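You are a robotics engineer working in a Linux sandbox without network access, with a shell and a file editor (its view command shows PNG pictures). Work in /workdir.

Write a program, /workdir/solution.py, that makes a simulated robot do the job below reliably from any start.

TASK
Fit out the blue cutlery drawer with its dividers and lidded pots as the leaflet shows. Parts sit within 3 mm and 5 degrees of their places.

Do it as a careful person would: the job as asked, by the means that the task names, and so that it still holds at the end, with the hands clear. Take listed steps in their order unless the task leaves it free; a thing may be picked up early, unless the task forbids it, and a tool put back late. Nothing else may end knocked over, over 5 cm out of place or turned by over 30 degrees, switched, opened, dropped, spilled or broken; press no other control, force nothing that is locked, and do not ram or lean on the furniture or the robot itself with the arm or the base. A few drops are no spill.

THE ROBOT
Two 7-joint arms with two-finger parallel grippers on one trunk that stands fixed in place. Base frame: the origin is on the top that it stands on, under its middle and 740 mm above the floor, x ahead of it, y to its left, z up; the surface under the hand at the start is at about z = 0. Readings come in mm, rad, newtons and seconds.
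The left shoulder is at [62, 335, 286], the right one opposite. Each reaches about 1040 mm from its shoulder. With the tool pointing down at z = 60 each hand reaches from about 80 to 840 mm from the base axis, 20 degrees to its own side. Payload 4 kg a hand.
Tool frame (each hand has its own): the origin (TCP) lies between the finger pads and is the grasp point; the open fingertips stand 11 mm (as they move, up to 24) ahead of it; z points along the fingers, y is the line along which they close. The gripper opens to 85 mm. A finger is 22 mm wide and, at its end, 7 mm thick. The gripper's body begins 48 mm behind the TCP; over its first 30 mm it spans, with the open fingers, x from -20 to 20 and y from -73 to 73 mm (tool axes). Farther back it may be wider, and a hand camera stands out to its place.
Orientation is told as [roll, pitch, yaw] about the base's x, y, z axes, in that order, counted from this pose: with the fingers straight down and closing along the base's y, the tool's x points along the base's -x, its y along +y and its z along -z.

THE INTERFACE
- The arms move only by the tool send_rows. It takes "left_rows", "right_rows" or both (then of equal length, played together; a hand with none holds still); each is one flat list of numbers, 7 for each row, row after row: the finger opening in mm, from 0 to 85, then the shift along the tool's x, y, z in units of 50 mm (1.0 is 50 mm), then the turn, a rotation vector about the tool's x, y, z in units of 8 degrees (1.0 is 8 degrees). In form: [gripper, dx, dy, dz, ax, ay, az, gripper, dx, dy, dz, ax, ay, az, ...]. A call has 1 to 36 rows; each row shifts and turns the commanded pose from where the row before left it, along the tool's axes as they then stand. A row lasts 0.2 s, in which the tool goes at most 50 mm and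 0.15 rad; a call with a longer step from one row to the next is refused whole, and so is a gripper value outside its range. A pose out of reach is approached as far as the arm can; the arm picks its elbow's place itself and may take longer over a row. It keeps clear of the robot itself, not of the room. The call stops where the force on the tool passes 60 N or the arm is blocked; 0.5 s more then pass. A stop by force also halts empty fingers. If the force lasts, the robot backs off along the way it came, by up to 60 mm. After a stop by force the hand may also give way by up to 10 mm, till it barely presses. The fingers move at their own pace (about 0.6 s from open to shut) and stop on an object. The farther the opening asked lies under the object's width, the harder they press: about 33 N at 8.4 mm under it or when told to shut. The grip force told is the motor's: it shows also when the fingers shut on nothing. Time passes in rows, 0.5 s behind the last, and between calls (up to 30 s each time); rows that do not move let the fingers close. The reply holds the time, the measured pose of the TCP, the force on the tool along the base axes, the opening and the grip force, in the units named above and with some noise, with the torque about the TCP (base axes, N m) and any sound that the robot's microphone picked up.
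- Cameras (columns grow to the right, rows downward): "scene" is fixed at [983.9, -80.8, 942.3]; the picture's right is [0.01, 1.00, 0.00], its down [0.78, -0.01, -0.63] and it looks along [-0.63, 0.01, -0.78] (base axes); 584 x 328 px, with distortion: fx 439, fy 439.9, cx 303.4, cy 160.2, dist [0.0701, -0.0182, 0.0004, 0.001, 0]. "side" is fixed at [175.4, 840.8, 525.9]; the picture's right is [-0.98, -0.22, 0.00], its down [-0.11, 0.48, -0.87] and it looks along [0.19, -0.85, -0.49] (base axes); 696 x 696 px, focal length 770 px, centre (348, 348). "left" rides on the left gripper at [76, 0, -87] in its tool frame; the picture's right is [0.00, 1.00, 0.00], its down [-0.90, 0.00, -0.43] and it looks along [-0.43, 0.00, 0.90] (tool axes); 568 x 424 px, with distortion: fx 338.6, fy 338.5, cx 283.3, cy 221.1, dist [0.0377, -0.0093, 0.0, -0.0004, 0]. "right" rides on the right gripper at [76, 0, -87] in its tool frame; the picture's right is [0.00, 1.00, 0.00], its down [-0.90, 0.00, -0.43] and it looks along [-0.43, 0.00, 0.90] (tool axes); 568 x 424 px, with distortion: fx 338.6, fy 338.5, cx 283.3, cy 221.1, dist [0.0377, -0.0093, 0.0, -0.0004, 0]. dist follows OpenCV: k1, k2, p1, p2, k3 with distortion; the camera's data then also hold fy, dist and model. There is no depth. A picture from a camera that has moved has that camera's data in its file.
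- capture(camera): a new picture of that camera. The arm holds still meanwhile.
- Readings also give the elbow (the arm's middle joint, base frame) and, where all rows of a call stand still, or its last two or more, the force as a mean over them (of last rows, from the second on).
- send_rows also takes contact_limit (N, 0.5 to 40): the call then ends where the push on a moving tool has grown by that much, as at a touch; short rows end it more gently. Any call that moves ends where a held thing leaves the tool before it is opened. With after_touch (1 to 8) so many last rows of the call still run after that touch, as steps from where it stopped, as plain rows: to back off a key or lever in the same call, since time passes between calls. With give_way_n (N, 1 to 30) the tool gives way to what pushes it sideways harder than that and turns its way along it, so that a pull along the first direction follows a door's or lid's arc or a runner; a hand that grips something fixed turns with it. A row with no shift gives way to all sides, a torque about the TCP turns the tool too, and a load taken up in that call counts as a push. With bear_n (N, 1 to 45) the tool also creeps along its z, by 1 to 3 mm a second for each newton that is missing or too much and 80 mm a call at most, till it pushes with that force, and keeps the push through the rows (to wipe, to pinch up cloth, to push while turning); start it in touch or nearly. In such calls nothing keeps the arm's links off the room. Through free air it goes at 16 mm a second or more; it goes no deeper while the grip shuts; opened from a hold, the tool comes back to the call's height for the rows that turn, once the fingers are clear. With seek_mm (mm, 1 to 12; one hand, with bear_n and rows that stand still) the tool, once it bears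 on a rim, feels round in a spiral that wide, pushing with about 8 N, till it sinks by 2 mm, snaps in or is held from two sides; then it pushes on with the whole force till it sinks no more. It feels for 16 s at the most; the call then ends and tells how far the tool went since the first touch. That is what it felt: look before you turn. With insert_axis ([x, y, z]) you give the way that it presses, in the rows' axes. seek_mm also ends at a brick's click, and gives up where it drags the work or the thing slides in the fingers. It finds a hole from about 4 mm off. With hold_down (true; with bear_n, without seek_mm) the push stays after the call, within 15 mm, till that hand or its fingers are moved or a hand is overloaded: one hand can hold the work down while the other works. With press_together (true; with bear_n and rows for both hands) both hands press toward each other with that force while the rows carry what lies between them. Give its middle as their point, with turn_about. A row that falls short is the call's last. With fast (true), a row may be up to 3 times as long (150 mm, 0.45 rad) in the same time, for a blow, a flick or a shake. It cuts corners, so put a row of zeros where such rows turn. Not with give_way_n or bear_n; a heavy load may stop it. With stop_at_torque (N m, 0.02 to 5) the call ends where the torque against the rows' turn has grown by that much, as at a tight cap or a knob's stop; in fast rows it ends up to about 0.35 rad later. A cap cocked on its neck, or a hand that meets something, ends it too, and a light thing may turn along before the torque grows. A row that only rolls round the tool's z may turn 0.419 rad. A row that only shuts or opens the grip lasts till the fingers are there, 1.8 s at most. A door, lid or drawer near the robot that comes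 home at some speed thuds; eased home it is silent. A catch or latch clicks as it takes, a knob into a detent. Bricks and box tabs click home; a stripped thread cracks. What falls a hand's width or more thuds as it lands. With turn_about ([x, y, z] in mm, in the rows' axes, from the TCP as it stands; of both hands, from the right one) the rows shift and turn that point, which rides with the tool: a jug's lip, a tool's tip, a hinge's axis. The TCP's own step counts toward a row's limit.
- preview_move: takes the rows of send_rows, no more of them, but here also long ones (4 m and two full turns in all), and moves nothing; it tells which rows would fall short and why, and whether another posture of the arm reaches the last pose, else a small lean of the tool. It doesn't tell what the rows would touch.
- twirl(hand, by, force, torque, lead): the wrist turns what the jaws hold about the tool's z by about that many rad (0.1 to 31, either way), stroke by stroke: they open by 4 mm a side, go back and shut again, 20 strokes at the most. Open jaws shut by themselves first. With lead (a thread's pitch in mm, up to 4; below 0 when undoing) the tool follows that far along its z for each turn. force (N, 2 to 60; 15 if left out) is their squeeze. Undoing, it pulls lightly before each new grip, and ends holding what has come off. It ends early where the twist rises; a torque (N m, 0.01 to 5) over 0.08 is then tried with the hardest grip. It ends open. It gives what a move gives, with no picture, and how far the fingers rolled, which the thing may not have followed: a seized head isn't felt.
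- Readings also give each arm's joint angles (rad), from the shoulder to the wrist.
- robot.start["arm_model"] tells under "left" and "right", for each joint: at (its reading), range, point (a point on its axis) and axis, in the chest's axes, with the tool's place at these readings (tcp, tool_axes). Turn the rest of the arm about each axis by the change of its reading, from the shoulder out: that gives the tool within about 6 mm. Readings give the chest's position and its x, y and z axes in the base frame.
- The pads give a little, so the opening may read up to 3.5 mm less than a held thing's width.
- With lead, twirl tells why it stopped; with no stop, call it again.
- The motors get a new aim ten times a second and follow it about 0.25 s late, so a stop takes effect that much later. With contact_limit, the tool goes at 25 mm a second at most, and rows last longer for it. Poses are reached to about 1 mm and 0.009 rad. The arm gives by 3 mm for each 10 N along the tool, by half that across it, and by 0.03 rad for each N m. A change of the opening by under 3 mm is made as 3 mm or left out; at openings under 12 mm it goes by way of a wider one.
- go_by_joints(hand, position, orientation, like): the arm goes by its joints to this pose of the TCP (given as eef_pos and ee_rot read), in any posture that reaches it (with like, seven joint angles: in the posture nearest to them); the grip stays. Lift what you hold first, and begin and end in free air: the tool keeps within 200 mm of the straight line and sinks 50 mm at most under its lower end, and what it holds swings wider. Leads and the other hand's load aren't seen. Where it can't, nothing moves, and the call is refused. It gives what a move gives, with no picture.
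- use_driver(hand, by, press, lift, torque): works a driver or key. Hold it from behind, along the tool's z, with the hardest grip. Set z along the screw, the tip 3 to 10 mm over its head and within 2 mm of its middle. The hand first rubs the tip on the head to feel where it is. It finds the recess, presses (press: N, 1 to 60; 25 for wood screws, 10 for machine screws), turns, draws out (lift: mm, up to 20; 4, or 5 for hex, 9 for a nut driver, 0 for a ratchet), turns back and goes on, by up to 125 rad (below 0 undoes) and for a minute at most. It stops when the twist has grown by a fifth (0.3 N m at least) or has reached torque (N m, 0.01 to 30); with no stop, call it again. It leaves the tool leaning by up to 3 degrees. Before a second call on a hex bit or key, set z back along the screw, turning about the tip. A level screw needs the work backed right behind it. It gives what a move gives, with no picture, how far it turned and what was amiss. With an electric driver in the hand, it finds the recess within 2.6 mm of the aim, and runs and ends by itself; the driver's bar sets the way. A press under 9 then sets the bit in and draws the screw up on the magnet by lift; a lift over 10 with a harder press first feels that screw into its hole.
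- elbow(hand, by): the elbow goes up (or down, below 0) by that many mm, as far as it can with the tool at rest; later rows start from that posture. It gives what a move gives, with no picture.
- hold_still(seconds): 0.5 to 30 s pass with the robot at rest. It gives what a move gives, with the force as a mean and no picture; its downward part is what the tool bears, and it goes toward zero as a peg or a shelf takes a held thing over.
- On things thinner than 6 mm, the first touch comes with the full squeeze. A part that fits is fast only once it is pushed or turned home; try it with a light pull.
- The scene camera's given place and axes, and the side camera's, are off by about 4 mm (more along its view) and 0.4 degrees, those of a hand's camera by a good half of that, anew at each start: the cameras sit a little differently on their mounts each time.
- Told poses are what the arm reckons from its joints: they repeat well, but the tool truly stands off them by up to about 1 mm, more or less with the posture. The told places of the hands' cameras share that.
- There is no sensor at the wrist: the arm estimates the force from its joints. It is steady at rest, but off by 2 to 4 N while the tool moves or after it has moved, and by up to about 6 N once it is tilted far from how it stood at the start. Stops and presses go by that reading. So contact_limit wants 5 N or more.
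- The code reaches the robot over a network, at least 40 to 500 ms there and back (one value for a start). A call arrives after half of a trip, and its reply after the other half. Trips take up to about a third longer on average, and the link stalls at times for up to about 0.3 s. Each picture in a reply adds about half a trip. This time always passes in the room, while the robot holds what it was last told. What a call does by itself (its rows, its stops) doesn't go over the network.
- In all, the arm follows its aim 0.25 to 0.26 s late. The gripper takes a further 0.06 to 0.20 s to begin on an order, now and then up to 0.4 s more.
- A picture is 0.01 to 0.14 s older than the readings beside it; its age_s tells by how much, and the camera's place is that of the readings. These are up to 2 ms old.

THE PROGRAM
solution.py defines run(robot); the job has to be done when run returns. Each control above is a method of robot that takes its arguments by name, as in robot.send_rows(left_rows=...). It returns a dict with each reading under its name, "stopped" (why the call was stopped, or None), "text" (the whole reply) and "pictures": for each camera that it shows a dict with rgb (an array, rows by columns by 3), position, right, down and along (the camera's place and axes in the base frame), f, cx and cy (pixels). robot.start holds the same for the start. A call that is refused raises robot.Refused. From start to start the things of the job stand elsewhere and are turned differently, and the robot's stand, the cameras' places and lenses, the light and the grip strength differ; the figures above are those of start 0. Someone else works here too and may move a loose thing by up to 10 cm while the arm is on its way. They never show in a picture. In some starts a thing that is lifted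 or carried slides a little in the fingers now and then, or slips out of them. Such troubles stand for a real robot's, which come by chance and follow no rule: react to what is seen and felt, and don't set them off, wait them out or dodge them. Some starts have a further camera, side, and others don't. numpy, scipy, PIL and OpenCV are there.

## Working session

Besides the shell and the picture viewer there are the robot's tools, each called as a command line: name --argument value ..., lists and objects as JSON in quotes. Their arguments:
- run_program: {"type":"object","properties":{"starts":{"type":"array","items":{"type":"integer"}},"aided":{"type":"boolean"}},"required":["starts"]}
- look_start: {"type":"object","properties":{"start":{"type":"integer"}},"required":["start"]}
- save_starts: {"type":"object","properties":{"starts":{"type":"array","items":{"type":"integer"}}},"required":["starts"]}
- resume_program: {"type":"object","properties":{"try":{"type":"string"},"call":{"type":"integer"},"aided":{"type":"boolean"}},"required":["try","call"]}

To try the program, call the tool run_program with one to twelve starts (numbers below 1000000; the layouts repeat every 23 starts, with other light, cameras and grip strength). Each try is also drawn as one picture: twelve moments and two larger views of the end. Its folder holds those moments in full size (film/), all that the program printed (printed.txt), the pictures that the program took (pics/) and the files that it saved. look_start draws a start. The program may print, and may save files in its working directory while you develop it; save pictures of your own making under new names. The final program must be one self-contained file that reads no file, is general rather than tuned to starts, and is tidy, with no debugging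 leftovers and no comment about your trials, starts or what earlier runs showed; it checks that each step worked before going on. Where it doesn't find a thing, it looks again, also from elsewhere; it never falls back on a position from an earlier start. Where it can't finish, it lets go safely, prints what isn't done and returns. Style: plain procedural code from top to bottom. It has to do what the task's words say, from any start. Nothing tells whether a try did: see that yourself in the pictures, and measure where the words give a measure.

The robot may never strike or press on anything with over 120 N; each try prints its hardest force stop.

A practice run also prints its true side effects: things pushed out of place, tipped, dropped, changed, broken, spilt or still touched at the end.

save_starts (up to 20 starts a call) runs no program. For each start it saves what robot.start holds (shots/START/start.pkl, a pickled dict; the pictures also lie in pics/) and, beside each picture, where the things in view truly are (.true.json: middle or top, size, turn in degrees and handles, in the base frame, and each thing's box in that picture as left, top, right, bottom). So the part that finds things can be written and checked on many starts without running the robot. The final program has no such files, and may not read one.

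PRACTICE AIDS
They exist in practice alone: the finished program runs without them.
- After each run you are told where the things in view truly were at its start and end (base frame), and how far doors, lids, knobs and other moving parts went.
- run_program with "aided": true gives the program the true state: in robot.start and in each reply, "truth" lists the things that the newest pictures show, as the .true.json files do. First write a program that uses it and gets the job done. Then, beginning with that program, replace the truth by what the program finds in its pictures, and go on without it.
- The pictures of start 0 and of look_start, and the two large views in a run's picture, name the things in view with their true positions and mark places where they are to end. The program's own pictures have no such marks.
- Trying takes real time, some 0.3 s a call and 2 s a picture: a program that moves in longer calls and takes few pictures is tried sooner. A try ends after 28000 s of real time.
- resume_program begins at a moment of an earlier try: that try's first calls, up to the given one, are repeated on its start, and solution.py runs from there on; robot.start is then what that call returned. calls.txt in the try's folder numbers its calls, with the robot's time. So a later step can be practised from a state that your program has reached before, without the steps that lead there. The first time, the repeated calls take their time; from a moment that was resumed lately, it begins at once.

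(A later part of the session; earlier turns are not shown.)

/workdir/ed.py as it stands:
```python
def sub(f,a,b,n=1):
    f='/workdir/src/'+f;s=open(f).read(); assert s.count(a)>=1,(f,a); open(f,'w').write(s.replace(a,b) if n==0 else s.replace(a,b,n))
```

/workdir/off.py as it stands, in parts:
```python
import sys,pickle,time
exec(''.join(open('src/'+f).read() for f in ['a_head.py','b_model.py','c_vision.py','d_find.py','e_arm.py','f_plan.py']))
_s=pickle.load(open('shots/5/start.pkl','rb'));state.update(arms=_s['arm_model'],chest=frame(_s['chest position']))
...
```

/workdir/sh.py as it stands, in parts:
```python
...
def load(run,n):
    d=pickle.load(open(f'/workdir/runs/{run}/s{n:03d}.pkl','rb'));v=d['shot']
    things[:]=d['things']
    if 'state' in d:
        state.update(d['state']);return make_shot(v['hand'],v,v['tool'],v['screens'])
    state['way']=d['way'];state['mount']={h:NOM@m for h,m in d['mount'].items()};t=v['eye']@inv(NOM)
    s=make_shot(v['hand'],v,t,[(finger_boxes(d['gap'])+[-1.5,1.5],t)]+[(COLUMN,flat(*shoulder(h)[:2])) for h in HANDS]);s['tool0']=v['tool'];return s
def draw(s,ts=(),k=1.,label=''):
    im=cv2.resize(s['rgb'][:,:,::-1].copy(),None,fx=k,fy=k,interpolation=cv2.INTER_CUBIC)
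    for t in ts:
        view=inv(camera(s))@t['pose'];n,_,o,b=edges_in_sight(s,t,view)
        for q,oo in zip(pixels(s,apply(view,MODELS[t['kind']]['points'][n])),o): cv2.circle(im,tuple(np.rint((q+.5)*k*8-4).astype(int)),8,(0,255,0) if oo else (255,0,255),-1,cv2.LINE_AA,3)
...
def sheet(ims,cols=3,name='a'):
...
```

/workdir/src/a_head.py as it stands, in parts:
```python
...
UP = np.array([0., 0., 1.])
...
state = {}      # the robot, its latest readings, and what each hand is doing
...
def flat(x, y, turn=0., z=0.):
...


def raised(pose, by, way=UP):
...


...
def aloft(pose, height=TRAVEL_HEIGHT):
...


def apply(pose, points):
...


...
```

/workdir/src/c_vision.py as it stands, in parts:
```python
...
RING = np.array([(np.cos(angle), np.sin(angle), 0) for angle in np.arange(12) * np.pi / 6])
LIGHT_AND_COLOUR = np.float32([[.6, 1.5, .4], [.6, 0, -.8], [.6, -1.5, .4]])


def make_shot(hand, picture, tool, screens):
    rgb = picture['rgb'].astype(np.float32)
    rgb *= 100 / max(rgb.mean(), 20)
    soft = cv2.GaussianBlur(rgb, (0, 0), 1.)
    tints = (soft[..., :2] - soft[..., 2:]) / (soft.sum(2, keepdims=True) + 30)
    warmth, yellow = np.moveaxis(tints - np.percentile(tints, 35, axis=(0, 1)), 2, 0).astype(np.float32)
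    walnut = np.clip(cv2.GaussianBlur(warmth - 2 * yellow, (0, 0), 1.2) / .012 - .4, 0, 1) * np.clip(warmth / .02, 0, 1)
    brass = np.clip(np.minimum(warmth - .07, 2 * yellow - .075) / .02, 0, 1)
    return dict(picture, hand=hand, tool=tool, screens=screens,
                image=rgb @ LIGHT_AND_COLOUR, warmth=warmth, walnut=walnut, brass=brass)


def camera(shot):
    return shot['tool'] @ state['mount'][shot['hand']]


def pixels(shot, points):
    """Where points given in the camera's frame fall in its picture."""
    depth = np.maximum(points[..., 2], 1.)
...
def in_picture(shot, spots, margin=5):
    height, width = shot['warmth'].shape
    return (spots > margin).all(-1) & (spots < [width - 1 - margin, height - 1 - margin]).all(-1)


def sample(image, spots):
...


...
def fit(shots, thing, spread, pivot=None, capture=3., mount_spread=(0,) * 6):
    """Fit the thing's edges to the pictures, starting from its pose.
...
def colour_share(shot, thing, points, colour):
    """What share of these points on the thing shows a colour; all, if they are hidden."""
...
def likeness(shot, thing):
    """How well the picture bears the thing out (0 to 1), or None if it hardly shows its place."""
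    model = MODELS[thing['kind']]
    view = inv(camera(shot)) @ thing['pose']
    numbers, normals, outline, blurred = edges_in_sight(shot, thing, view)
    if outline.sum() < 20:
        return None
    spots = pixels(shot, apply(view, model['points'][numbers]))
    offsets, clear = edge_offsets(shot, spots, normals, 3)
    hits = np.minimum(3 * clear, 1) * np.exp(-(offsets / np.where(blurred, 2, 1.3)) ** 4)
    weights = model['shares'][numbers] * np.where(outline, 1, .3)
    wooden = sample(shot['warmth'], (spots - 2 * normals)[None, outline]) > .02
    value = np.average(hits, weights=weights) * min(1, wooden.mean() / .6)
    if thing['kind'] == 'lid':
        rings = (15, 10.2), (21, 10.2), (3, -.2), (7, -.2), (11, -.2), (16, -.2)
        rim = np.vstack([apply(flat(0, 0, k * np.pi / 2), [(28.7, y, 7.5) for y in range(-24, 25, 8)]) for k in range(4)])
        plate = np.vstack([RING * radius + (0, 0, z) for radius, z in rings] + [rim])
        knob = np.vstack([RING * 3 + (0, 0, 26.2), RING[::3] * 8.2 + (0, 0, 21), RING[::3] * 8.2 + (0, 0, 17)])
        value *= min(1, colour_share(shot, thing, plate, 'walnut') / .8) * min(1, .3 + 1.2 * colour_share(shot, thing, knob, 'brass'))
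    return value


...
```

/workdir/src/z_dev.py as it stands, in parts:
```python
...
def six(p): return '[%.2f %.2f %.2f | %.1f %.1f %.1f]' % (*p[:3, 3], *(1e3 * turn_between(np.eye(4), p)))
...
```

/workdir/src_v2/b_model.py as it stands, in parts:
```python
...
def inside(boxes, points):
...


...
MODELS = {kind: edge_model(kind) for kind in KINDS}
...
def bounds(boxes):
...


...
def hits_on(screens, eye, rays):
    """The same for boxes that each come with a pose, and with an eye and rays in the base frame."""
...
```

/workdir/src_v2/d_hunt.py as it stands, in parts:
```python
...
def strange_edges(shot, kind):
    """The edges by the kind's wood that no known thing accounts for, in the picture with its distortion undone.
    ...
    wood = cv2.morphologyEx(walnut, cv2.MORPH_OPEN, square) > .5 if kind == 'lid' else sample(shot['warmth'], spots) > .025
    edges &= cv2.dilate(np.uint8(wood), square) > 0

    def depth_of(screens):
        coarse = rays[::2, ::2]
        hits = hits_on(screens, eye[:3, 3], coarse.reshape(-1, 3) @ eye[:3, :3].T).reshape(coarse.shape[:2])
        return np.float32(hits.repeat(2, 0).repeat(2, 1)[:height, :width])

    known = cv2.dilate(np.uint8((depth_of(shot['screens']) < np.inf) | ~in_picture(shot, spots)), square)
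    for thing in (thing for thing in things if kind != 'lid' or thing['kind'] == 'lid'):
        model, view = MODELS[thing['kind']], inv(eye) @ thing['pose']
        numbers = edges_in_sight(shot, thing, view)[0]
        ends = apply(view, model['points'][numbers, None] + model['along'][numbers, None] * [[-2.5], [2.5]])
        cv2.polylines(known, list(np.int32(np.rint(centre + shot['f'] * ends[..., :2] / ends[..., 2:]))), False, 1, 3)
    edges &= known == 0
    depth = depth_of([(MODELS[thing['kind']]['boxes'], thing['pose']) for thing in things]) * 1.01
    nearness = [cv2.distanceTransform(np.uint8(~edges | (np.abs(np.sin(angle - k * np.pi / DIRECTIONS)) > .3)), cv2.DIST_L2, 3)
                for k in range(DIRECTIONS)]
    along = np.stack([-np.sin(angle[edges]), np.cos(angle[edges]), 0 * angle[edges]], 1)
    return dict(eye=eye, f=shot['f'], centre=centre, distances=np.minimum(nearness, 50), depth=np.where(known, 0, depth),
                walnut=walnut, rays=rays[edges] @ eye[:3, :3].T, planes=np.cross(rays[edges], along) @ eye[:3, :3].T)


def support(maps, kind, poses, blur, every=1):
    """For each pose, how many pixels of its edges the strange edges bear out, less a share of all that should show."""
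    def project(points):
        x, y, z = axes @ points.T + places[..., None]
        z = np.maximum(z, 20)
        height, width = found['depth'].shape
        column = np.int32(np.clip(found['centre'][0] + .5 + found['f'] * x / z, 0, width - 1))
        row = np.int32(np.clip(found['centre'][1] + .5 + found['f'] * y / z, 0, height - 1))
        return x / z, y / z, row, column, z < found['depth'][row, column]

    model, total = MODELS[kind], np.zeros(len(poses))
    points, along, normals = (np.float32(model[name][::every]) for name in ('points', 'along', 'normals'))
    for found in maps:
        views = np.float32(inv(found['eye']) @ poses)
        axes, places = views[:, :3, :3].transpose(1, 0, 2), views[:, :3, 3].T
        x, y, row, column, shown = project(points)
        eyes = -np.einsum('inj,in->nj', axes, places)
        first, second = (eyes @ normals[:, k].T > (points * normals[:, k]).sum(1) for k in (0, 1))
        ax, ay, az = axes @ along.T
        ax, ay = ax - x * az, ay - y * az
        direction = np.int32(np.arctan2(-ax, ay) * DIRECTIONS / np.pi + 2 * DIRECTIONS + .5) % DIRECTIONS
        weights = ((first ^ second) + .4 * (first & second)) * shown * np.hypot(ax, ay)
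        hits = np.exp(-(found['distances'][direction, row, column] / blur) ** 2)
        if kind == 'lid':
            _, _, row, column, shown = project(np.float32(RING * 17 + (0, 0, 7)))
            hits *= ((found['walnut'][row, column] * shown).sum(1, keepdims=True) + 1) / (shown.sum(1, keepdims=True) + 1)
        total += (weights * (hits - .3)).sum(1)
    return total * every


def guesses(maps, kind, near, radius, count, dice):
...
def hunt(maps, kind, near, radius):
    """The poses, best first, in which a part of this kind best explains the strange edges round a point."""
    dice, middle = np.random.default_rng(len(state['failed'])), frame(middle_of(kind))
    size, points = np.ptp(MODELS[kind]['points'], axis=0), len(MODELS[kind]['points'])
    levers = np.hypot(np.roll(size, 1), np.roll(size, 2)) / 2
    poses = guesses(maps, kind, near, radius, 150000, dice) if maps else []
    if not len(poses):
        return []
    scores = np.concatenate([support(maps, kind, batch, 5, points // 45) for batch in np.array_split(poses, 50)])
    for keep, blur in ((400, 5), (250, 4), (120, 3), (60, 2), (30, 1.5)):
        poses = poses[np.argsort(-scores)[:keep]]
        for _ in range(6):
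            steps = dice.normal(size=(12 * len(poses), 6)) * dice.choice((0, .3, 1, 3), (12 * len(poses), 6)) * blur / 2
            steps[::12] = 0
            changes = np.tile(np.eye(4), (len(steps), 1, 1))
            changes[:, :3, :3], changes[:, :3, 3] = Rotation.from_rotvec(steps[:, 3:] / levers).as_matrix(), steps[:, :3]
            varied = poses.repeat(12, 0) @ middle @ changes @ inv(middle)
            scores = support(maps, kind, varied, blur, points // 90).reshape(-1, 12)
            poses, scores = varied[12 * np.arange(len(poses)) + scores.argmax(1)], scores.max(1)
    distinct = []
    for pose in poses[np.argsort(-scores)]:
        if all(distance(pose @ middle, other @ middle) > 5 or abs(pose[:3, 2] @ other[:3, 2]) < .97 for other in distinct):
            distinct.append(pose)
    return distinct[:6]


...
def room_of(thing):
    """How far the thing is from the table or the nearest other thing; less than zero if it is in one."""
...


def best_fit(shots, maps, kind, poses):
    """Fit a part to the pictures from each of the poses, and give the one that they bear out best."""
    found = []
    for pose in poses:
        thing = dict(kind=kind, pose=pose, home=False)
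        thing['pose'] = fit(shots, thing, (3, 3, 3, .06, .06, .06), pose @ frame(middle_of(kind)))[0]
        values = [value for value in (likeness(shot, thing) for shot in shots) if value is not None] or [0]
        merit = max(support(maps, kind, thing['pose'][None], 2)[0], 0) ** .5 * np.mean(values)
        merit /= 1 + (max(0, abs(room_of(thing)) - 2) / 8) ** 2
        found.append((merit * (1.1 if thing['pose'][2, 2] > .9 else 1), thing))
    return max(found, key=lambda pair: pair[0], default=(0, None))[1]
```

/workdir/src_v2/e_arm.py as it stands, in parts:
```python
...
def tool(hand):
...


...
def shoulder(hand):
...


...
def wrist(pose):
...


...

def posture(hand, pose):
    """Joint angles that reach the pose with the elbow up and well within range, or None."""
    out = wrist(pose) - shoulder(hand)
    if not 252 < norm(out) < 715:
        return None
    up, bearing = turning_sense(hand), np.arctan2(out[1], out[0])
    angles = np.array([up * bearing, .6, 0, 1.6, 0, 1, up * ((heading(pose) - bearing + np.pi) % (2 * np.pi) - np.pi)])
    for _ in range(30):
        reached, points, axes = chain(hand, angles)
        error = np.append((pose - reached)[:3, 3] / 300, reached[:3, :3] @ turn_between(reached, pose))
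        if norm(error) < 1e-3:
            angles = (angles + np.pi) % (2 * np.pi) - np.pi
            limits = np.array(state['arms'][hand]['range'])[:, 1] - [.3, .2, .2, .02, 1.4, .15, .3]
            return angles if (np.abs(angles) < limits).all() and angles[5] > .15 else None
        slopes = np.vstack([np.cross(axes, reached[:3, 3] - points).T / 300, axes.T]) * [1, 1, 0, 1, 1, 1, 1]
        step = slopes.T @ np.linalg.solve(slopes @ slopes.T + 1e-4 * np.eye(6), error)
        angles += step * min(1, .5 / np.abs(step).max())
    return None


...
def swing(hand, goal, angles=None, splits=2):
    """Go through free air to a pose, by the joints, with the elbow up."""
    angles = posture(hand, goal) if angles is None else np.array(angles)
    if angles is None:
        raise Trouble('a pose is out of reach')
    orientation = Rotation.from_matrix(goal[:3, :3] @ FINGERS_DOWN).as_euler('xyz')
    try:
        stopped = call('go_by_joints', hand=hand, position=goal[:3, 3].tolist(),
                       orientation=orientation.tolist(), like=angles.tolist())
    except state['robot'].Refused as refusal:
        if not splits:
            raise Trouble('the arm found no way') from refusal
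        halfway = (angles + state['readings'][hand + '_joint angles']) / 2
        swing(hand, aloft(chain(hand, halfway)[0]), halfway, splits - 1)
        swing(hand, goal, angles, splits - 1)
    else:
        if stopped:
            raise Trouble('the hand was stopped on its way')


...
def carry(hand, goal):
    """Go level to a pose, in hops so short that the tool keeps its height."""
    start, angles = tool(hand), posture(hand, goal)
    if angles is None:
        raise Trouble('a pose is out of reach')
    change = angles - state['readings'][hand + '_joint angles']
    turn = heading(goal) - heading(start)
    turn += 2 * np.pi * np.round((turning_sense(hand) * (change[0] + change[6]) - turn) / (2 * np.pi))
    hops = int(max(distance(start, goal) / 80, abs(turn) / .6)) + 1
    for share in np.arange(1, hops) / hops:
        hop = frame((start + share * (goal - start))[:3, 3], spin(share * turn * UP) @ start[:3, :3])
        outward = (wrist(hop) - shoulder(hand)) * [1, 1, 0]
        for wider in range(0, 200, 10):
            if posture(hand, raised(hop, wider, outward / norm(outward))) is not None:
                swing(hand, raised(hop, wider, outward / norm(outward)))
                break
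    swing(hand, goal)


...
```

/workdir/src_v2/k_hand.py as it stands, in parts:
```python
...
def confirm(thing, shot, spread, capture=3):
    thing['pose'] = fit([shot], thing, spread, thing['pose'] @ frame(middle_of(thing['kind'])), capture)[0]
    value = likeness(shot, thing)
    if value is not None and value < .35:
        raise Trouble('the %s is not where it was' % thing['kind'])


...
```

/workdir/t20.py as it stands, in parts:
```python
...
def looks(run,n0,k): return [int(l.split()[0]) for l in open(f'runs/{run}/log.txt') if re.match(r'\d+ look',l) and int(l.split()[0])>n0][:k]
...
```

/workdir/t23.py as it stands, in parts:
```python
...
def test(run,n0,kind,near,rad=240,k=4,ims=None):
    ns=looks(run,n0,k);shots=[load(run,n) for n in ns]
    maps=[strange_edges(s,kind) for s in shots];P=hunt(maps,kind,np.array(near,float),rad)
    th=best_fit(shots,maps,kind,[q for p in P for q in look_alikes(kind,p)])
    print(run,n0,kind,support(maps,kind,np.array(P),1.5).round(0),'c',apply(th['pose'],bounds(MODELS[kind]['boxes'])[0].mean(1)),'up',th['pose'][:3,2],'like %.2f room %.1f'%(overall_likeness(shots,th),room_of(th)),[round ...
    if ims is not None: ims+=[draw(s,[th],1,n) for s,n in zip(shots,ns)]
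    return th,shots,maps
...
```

View /workdir/pics/a.png

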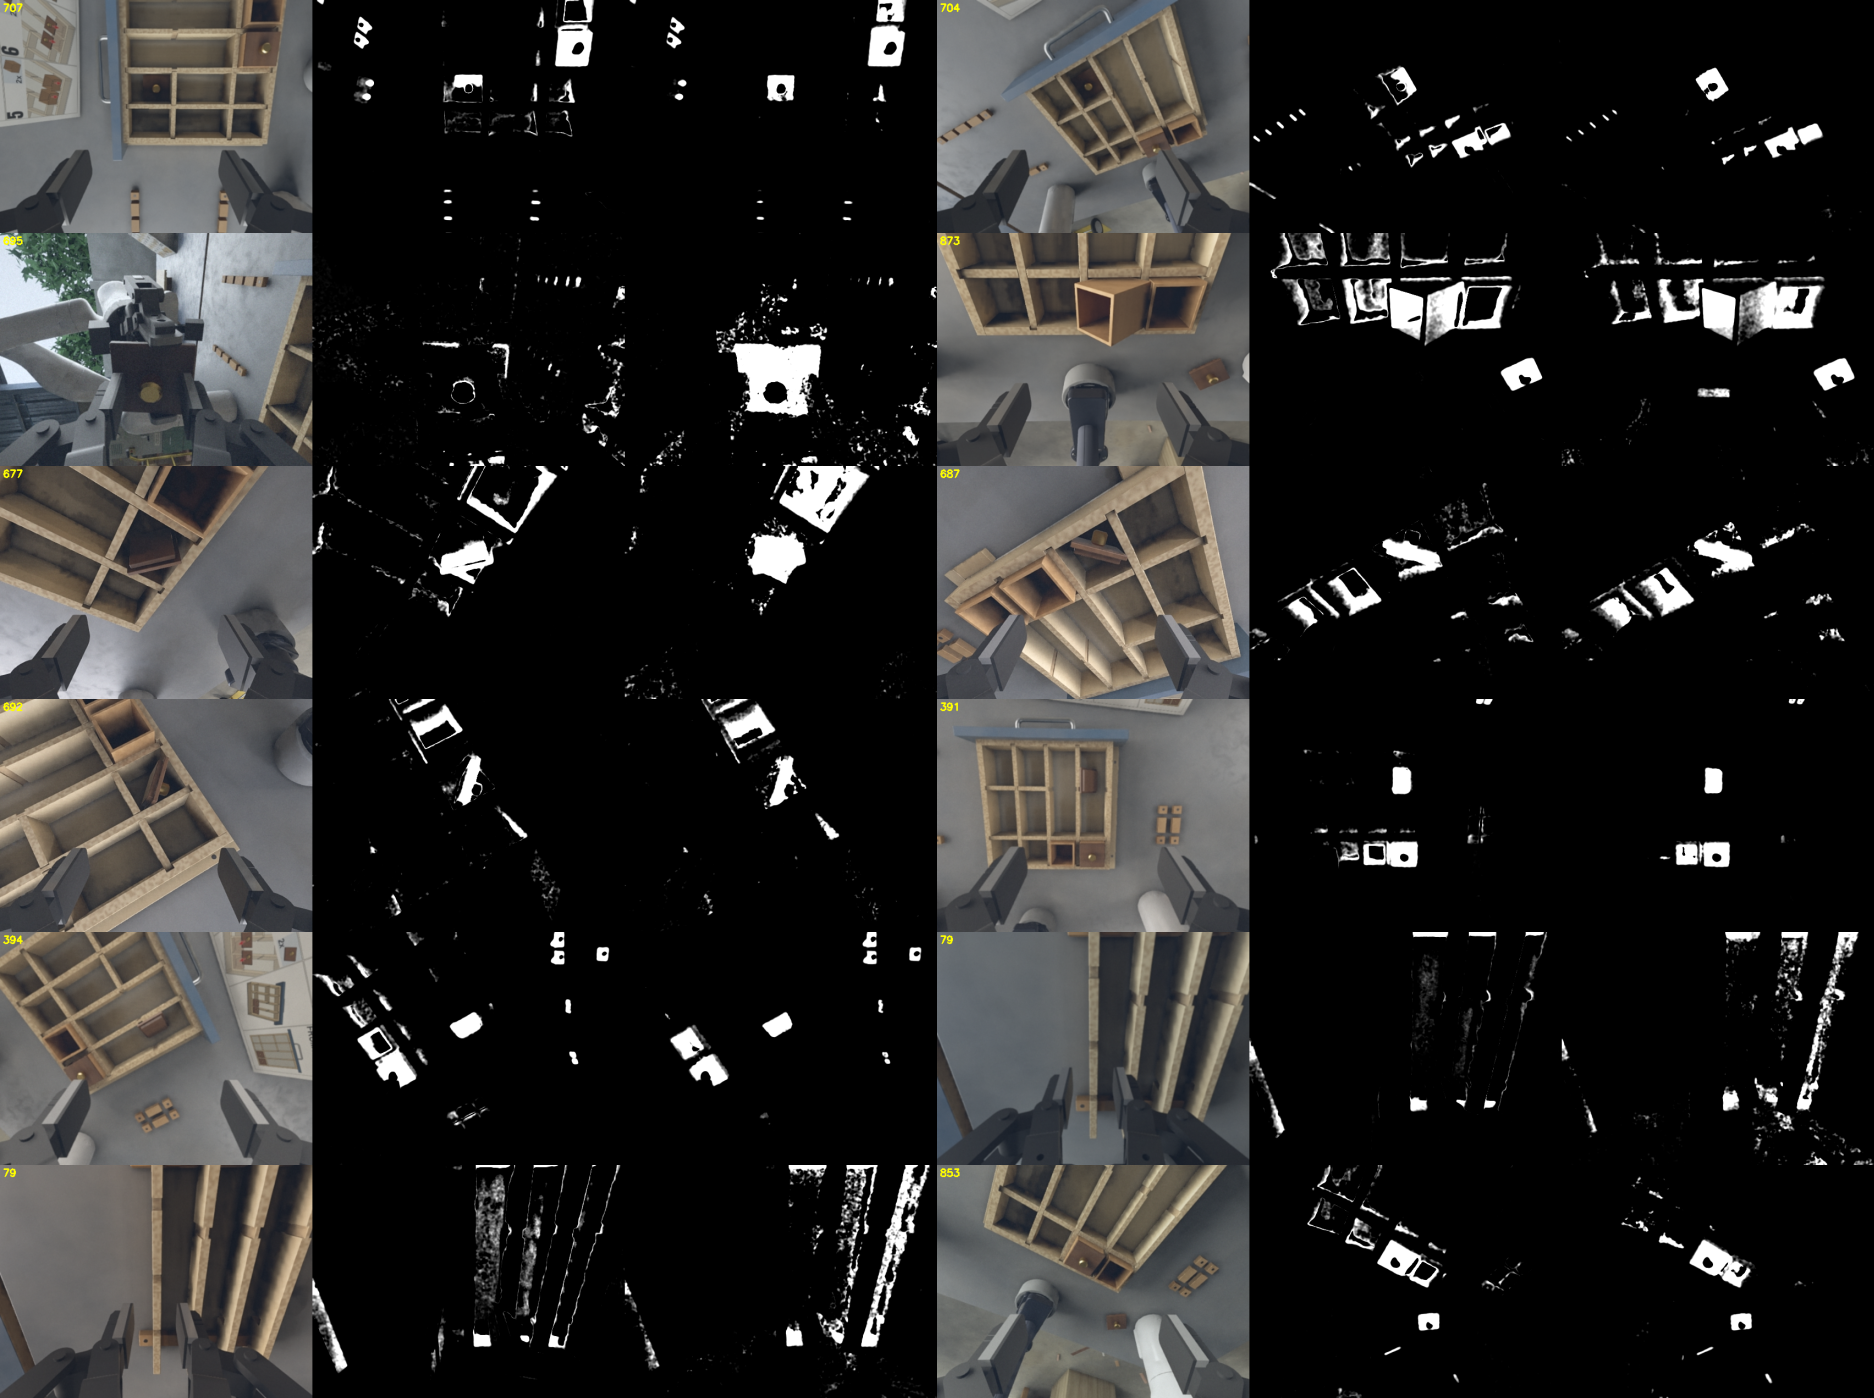

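```bash
cd /workdir; cat > /tmp/e.py <<'E'
from ed import sub
import re
s=open('/workdir/src/c_vision.py').read()
a=s.index('def make_shot');b=s.index('def camera')
s=s[:a]+'''def make_shot(hand, picture, tool, screens):
    """A picture, with maps of where it shows wood of any kind, the lids' walnut and their knobs' brass."""
    def over_grey(values):
        return np.float32(values - np.percentile(values, 35))

    rgb = picture['rgb'].astype(np.float32)
    rgb *= 100 / max(rgb.mean(), 20)
    red, green, blue = cv2.split(cv2.GaussianBlur(rgb, (0, 0), 1.))
    warmth, yellow = (over_grey((colour - blue) / (red + green + blue + 30)) for colour in (red, green))
    brass = np.clip(np.minimum(warmth - .07, 2 * yellow - .075) / .02, 0, 1)
    red, green, blue = (np.maximum(colour - np.percentile(colour, .1), 0) for colour in cv2.split(cv2.GaussianBlur(rgb, (0, 0), 1.5)))
    redness, purple = (values / (red + green + blue + 25) for values in (red - green, red - 2 * green + blue))
    walnut = np.float32(np.clip((purple - np.median(purple)) / .02 - .5, 0, 1) * np.clip(over_grey(redness) / .025 - .6, 0, 1))
    return dict(picture, hand=hand, tool=tool, screens=screens,
                image=rgb @ LIGHT_AND_COLOUR, warmth=warmth, walnut=walnut, brass=brass)


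'''+s[b:]
open('/workdir/src/c_vision.py','w').write(s)
sub('c_vision.py',"""    wooden = sample(shot['warmth'], (spots - 2 * normals)[None, outline]) > .02
    value = np.average(hits, weights=weights) * min(1, wooden.mean() / .6)
    if thing['kind'] == 'lid':
        rings = (15, 10.2), (21, 10.2), (3, -.2), (7, -.2), (11, -.2), (16, -.2)
        rim = np.vstack([apply(flat(0, 0, k * np.pi / 2), [(28.7, y, 7.5) for y in range(-24, 25, 8)]) for k in range(4)])
        plate = np.vstack([RING * radius + (0, 0, z) for radius, z in rings] + [rim])
        knob = np.vstack([RING * 3 + (0, 0, 26.2), RING[::3] * 8.2 + (0, 0, 21), RING[::3] * 8.2 + (0, 0, 17)])
        value *= min(1, colour_share(shot, thing, plate, 'walnut') / .8) * min(1, .3 + 1.2 * colour_share(shot, thing, knob, 'brass'))
    return value
""","""    if thing['kind'] == 'lid':
        colour = min(1, colour_share(shot, thing, ON_PLATE, 'walnut') / .8)
        colour *= min(1, .3 + 1.2 * colour_share(shot, thing, ON_KNOB, 'brass'))
    else:
        colour = min(1, np.mean(sample(shot['warmth'], (spots - 2 * normals)[None, outline]) > .02) / .6)
    return np.average(hits, weights=weights) * colour
""")
sub('c_vision.py',"""LIGHT_AND_COLOUR =""","""ON_PLATE = np.vstack([RING * radius + (0, 0, 10.2) for radius in (15, 21)] + [RING * radius - .2 * UP for radius in (3, 7, 11, 16)]
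                     + [RING / np.abs(RING).max(1, keepdims=True) * 28.7 + (0, 0, z) for z in (7, 8)])
ON_KNOB = np.vstack([RING * 3 + (0, 0, 26.2)] + [RING[::3] * 8.2 + (0, 0, z) for z in (17, 21)])
LIGHT_AND_COLOUR =""")
s=open('/workdir/src/d_hunt.py').read()
a=s.index("    height, width = shot['warmth'].shape");b=s.index("    known = cv2.dilate")
s=s[:a]+'''    def depth_of(screens):
        coarse = rays[::2, ::2]
        hits = hits_on(screens, eye[:3, 3], coarse.reshape(-1, 3) @ eye[:3, :3].T).reshape(coarse.shape[:2])
        return np.float32(hits.repeat(2, 0).repeat(2, 1)[:height, :width])

    height, width = shot['warmth'].shape
    centre, eye, square = np.array([shot['cx'], shot['cy']]), camera(shot), np.ones((7, 7), np.uint8)
    rays = np.dstack([(np.mgrid[:width, :height].T - centre) / shot['f'], np.ones((height, width))])
    spots = pixels(shot, 100 * rays)
    image, wood = sample(shot['image'], spots), np.float32(sample(shot['warmth'], spots) > .025)
    if kind == 'lid':
        wood = cv2.morphologyEx(sample(shot['walnut'], spots), cv2.MORPH_OPEN, square)
        image = np.dstack([image, 20 * wood])
        wood *= depth_of([(MODELS[kind]['boxes'], thing['pose']) for thing in things if thing['kind'] == kind]) == np.inf
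    image = cv2.GaussianBlur(image, (0, 0), 1.)
    dx, dy = cv2.Sobel(image, cv2.CV_32F, 1, 0), cv2.Sobel(image, cv2.CV_32F, 0, 1)
    angle = np.arctan2(2 * (dx * dy).sum(2), (dx * dx - dy * dy).sum(2)) / 2
    strength = np.sqrt((dx * dx + dy * dy).sum(2))
    edges = cv2.Canny(np.int16(strength * np.cos(angle)), np.int16(strength * np.sin(angle)), 20, 40, L2gradient=True) > 0
    edges &= cv2.dilate(wood, square) > .5
'''+s[b:]
s=s.replace("walnut=walnut, rays","wood=wood, rays").replace("found['walnut']","found['wood']")
s=s.replace("""        merit /= 1 + (max(0, abs(room_of(thing)) - 2) / 8) ** 2
""","""        room = room_of(thing)
        merit /= 1 + (max(0, -room - 2) / 3) ** 2 + (max(0, room - 2) / 8) ** 2
""")
open('/workdir/src/d_hunt.py','w').write(s)
sub('k_hand.py',"""    if value is not None and value < .35:""","""    if value is not None and value < .35 and not state['ways']:""")
sub('e_arm.py','''def posture(hand, pose):
    """Joint angles that reach the pose with the elbow up and well within range, or None."""
    out = wrist(pose) - shoulder(hand)
    if not 252 < norm(out) < 715:''','''def posture(hand, pose, spare=1.):
    """Joint angles that reach the pose with the elbow up, and with some range to spare; or None."""
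    out = wrist(pose) - shoulder(hand)
    if not 246 + 6 * spare < norm(out) < 725 - 10 * spare:''')
sub('e_arm.py',"""[:, 1] - [.3, .2, .2, .02, 1.4, .15, .3]""","""[:, 1] - spare * np.array([.3, .2, .2, .02, 1.4, .15, .3])""")
sub('e_arm.py',"""    angles = posture(hand, goal) if angles is None else np.array(angles)""","""    angles = posture(hand, goal, .3) if angles is None else np.array(angles)""")
sub('e_arm.py',"""    start, angles = tool(hand), posture(hand, goal)""","""    start, angles = tool(hand), posture(hand, goal, .3)""")
E
PYTHONPATH=. python /tmp/e.py; cat >> t23.py <<'E'
    test('020_start8',699,'lid',(369,22,25));test('017_start9',768,'lid',(200,-300,25));test('021_start3',848,'lid',(200,-46,25));test('018_start9',658,'lid',(256,-80,25));test('019_start5',660,'lid',(480,-473,25))
E
time python t23.py; python - <<'E'
exec(open('/workdir/sh.py').read().split("if __name__")[0])
s=load('020_start8',696 if 0 else 695);print([likeness(s,t) for t in things if t['kind']=='lid']);w=state['ways'][0];p=aloft(raised(w['start'],45));print(norm(wrist(p)-shoulder('left')),posture('left',p),posture('left',p,.3),np.array(state['arms']['left']['range'])[:,1])
E
```

```text
016_start3 848 lid [158.] c [187.31 -33.32  83.57] up [-0.14  0.    0.99] like 0.88 room -0.5 [0.96, 0.76, 0.76, 0.81]
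016_start9 615 lid [175.] c [ 235.34 -201.43   79.88] up [-0.03  0.    1.  ] like 0.94 room -0.9 [0.96, 0.83, 0.79, 0.93]
016_start9 645 lid [147. 108.] c [ 235.96 -201.99   80.73] up [ 0.03 -0.01  1.  ] like 0.80 room -0.4 [0.83, 0.78, 0.73, 0.78]
016_start8 634 lid [320.] c [  32.53 -130.66   12.74] up [-0.48  0.32 -0.82] like 0.89 room -2.5 [0.86, 0.92, 0.82, 0.74]
016_start8 654 lid [294.] c [  32.64 -131.04   15.17] up [-0.49  0.33 -0.81] like 0.87 room -0.1 [0.78, 0.68, 0.75, 0.95]
016_start9 512 lid [197.] c [ 229.01 -577.1    12.48] up [-0.01  0.01  1.  ] like 0.92 room -1.1 [0.93, 0.91, 0.85, 0.84]
017_start9 658 lid [108.  93.] c [229.06 -57.39  35.97] up [-0.68  0.68 -0.27] like 0.86 room 1.0 [0.71, 0.56, 0.86, 0.87]
017_start9 672 lid [87.] c [228.66 -57.56  35.26] up [-0.68  0.68 -0.27] like 0.70 room 0.4 [0.67, 0.73, 0.24, 0.19]
017_start9 692 lid [98.] c [227.96 -57.13  35.77] up [-0.69  0.67 -0.26] like 0.70 room -0.2 [0.7, 0.19, 0.69, 0.69]
017_start9 707 lid [70.] c [228.64 -57.53  35.09] up [-0.68  0.68 -0.27] like 0.60 room 0.1 [0.71, 0.5, 0.21, 0.21]
017_start9 512 lid [208.] c [ 228.51 -580.32   12.95] up [-0.02  0.    1.  ] like 0.92 room -0.8 [0.97, 0.87, 0.85, 0.6]
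017_start9 575 lid [154. 133. 121.] c [ 232.31 -177.18   86.27] up [-0.02  0.01  1.  ] like 0.90 room 0.6 [0.87, 0.9, 0.87, 0.9]
020_start8 699 lid [47. 40. 34. 35. 32. 25.] c [176.27 -96.35  49.03] up [-0.6   0.5  -0.62] like 0.61 room -2.4 [0.64, 0.46, -1, 0.57]
017_start9 768 lid [62. 53. 50. 45. 43.] c [ 238.83 -134.99   67.49] up [ 0.03 -0.11 -0.99] like 0.66 room -1.6 [0.63, 0.69, -1, -1]
021_start3 848 lid [76. 73. 63.] c [184.02 -15.79  81.67] up [-0.   -0.84 -0.55] like 0.80 room 0.0 [0.7, 0.65, 0.89, 0.68]
018_start9 658 lid [51. 47. 43. 33. 33. 28.] c [ 229.56 -172.82   17.06] up [-0.05  0.7  -0.71] like 0.88 room -4.5 [-1, 0.95, -1, 0.82]
019_start5 660 lid [216.] c [ 530.7  -411.79   12.37] up [-0.03 -0.03  1.  ] like 0.95 room -1.8 [0.97, 0.94, 0.82, 0.76]
[None, 0.5340209930192874]
637.9704906642219 None [ 1.26  0.94  0.    1.06 -0.58  1.9   2.53] [3.05 2.2  3.05 2.53 3.05 2.04 3.05]
real	1m7.858s
user	1m33.410s
sys	0m1.167s
```

```bash
cd /workdir; cat > /tmp/e.py <<'E'
from ed import sub
sub('c_vision.py',"""ON_PLATE = np.vstack([RING * radius + (0, 0, 10.2) for radius in (15, 21)] + [RING * radius - .2 * UP for radius in (3, 7, 11, 16)]
                     + [RING / np.abs(RING).max(1, keepdims=True) * 28.7 + (0, 0, z) for z in (7, 8)])
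""","""ON_PLATE = np.vstack([RING / np.abs(RING).max(1, keepdims=True) * half + (0, 0, z) for half, z in
                      ((14, 10.2), (20, 10.2), (26, 10.2), (28.7, 7.5), (26, 4.8), (19, -.2), (9, -.2))])
""")
sub('c_vision.py',"""colour_share(shot, thing, ON_PLATE, 'walnut') / .8)""","""colour_share(shot, thing, ON_PLATE, 'walnut') / .85) ** 2""")
sub('d_hunt.py',"""        total += (weights * (hits - .3)).sum(1)
    return total * every""","""        total += (weights * (hits - .3)).sum(1)
    for pot in (thing for thing in things if thing['kind'] == 'pot' and kind == 'lid'):
        total[inside(bounds(MODELS['pot']['boxes']) - 6 * np.outer(UP, (0, 1)), apply(inv(pot['pose']), poses[:, :3] @ (0, 0, 7, 1)))] = -1
    return total * every""")
sub('d_hunt.py',"""        poses = poses[np.argsort(-scores)[:keep]]
""","""        poses = poses[np.argsort(-scores)[:20 * keep]]
        centres = (poses @ middle)[:, :2, 3]
        crowd = np.array([np.sum(norm(centres[:k] - centre, axis=1) < 30) for k, centre in enumerate(centres)])
        poses = poses[np.argsort(crowd > keep / 3, kind='stable')[:keep]]
""")
E
PYTHONPATH=. python /tmp/e.py; sed -i 's/\[round(likeness(s,th) or -1,2) for s in shots\],flush/[(round(likeness(s,th) or -1,2),)+((round(colour_share(s,th,ON_PLATE,"walnut"),1),round(colour_share(s,th,ON_KNOB,"brass"),1)) if kind=="lid" else ()) for s in shots],flush/' t23.py; time python t23.py | sed 's/0000[0-9]*//g; s/9999[0-9]*//g'
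```

```text
016_start3 848 lid [153.  37.  17.  15.   8.   2.] c [187.31 -33.32  83.56] up [-0.14  0.    0.99] like 0.89 room -0.5 [(0.96, 0.9, 1.0), (0.76, 1.0, 0.9), (0.82, 0.9, 1.0), (0.81, 1.0, 1.0)]
016_start9 615 lid [169.  54.  49.  30.] c [ 235.33 -201.44   79.88] up [-0.03  0.    1.  ] like 0.94 room -0.9 [(0.96, 1.0, 0.9), (0.83, 1.0, 1.0), (0.79, 0.9, 1.0), (0.93, 1.0, 1.0)]
016_start9 645 lid [104.  27.  19.  22.  16.  12.] c [ 235.95 -201.99   80.73] up [ 0.03 -0.01  1.  ] like 0.81 room -0.4 [(0.84, 1.0, 0.8), (0.78, 1.0, 0.9), (0.73, 1.0, 1.0), (0.78, 1.0, 0.9)]
016_start8 634 lid [322. 121.  64.] c [  32.54 -130.66   12.76] up [-0.48  0.32 -0.82] like 0.89 room -2.5 [(0.86, 1.0, 1.0), (0.92, 1.0, 1.0), (0.81, 1.0, 1.0), (0.74, 1.0, 1.0)]
016_start8 654 lid [304.  32.  29.  28.  28.  24.] c [  32.64 -131.04   15.17] up [-0.49  0.33 -0.81] like 0.86 room -0.1 [(0.78, 1.0, 1.0), (0.68, 1.0, 1.0), (0.75, 1.0, 1.0), (0.95, 1.0, 1.0)]
016_start9 512 lid [204.   1.   1.  -1.  -2.   0.] c [ 229.02 -577.05   12.51] up [-0.01  0.02  1.  ] like 0.91 room -1.1 [(0.92, 1.0, 1.0), (0.9, 1.0, 1.0), (0.86, 1.0, 0.9), (0.85, 1.0, 1.0)]
017_start9 658 lid [113.  88.  38.  26.  24.  24.] c [229.06 -57.4   36.01] up [-0.68  0.68 -0.27] like 0.68 room 1.0 [(0.62, 0.8, 1.0), (0.41, 0.6, 1.0), (0.63, 0.7, 0.6), (0.73, 0.8, 0.8)]
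017_start9 672 lid [83. 16.  5.  6.  5.  4.] c [228.58 -57.63  35.26] up [-0.68  0.68 -0.27] like 0.63 room 0.3 [(0.67, 0.9, 1.0), (0.58, 0.8, 0.7), (0.12, 0.5, 0.1), (0.2, 0.4, 0.7)]
017_start9 692 lid [101.  47.  22.  12.  -1.  -1.] c [229.04 -56.46  35.73] up [-0.68  0.68 -0.28] like 0.63 room -0.0 [(0.57, 0.7, 0.7), (0.15, 0.4, 0.6), (0.32, 0.6, 0.5), (0.69, 0.9, 1.0)]
017_start9 707 lid [76. 11. 14. 10.  6.  3.] c [228.61 -57.54  35.07] up [-0.68  0.68 -0.27] like 0.52 room 0.1 [(0.7, 0.9, 1.0), (0.34, 0.6, 0.7), (0.09, 0.4, 0.1), (0.19, 0.4, 0.7)]
017_start9 512 lid [201.  -2.  -1.  -1.  -1.  -2.] c [ 228.52 -580.32   12.91] up [-0.02  0.    1.  ] like 0.92 room -0.8 [(0.97, 0.9, 1.0), (0.87, 0.9, 1.0), (0.85, 0.9, 0.9), (0.61, 1.0, 0.9)]
017_start9 575 lid [120.  34.  27.  16.  16.  13.] c [ 232.31 -177.18   86.27] up [-0.02  0.01  1.  ] like 0.90 room 0.6 [(0.87, 0.9, 1.0), (0.9, 1.0, 1.0), (0.87, 1.0, 1.0), (0.9, 1.0, 0.9)]
020_start8 699 lid [51. 39. 40. 35. 29. 29.] c [186.19 -46.73  62.7 ] up [ 0.21 -0.19 -0.96] like 0.57 room -2.5 [(0.46, 0.8, 1.0), (0.55, 0.7, 1.0), (-1, 1.0, 1.0), (0.58, 0.9, 1.0)]
017_start9 768 lid [57. 56. 51. 50. 51. 45.] c [227.74 -54.85  31.76] up [-0.69  0.67 -0.27] like 0.60 room -3.1 [(0.7, 0.9, 1.0), (0.51, 0.7, 1.0), (-1, 1.0, 1.0), (-1, 1.0, 1.0)]
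021_start3 848 lid [73. 78. 54. 11. 11.  8.] c [184.02 -15.8   81.68] up [-0.   -0.84 -0.55] like 0.55 room 0.0 [(0.44, 0.7, 1.0), (0.45, 0.7, 1.0), (0.52, 0.6, 1.0), (0.57, 0.8, 1.0)]
018_start9 658 lid [50. 45. 44. 41. 40. 37.] c [ 219.28 -329.65   12.64] up [ 0.02 -0.01  1.  ] like 0.91 room -0.9 [(-1, 1.0, 1.0), (-1, 1.0, 1.0), (0.91, 0.9, 0.9), (-1, 1.0, 1.0)]
019_start5 660 lid [205.   5.   6.   0.   1.   0.] c [ 530.72 -411.8    12.35] up [-0.03 -0.03  1.  ] like 0.95 room -1.9 [(0.97, 0.9, 1.0), (0.94, 1.0, 0.8), (0.82, 1.0, 0.9), (0.77, 1.0, 0.9)]
real	1m41.886s
user	2m7.491s
sys	0m1.124s
```

```bash
cd /workdir; cat > t31.py <<'E'
from t23 import *
ns=looks('020_start8',699,4);shots=[load('020_start8',n) for n in ns]
maps=[strange_edges(s,'lid') for s in shots]
best=None
for x in (375,385,395,405):
  for y in (30,35,40):
    th=dict(kind='lid',pose=flat(x,y,0,8),home=False);th['pose']=fit(shots,th,(3,3,3,.06,.06,.06))[0];v=support(maps,'lid',th['pose'][None],2)[0]
    if best is None or v>best[0]: best=(v,th)
v,th=best;print(v,six(th['pose']),[likeness(s,th) for s in shots],room_of(th))
for p in hunt(maps,'lid',np.array([369,22,25.]),240): print(six(p))
ims=[]
for s,m in zip(shots,maps):
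    im=draw(s,[],1);im[m['distances'].min(0)==0]=(0,0,255);ims.append(im)
for s,m in zip(shots,maps): ims.append(draw(s,[th],1))
sheet(ims,4)
E
python t31.py
```

```text
-37.408844544901534 [374.07 35.31 8.59 | -2.8 4.4 2.8] [0.3560440607105113, 0.29525298741025646, 0.21028070855912706, 0.37841912178997655] 0.41940903794424855
[379.32 34.77 -2.16 | 499.7 -501.6 -1525.5]
[187.78 -50.03 63.02 | -214.5 -109.6 1619.6]
[384.20 26.41 -3.82 | -894.8 -487.3 1426.9]
[187.13 -102.14 67.69 | 216.8 -231.0 -1553.9]
[183.63 -97.25 81.22 | 2979.8 96.0 366.7]
[189.91 -45.68 60.55 | -26.0 -370.0 12.1]
```

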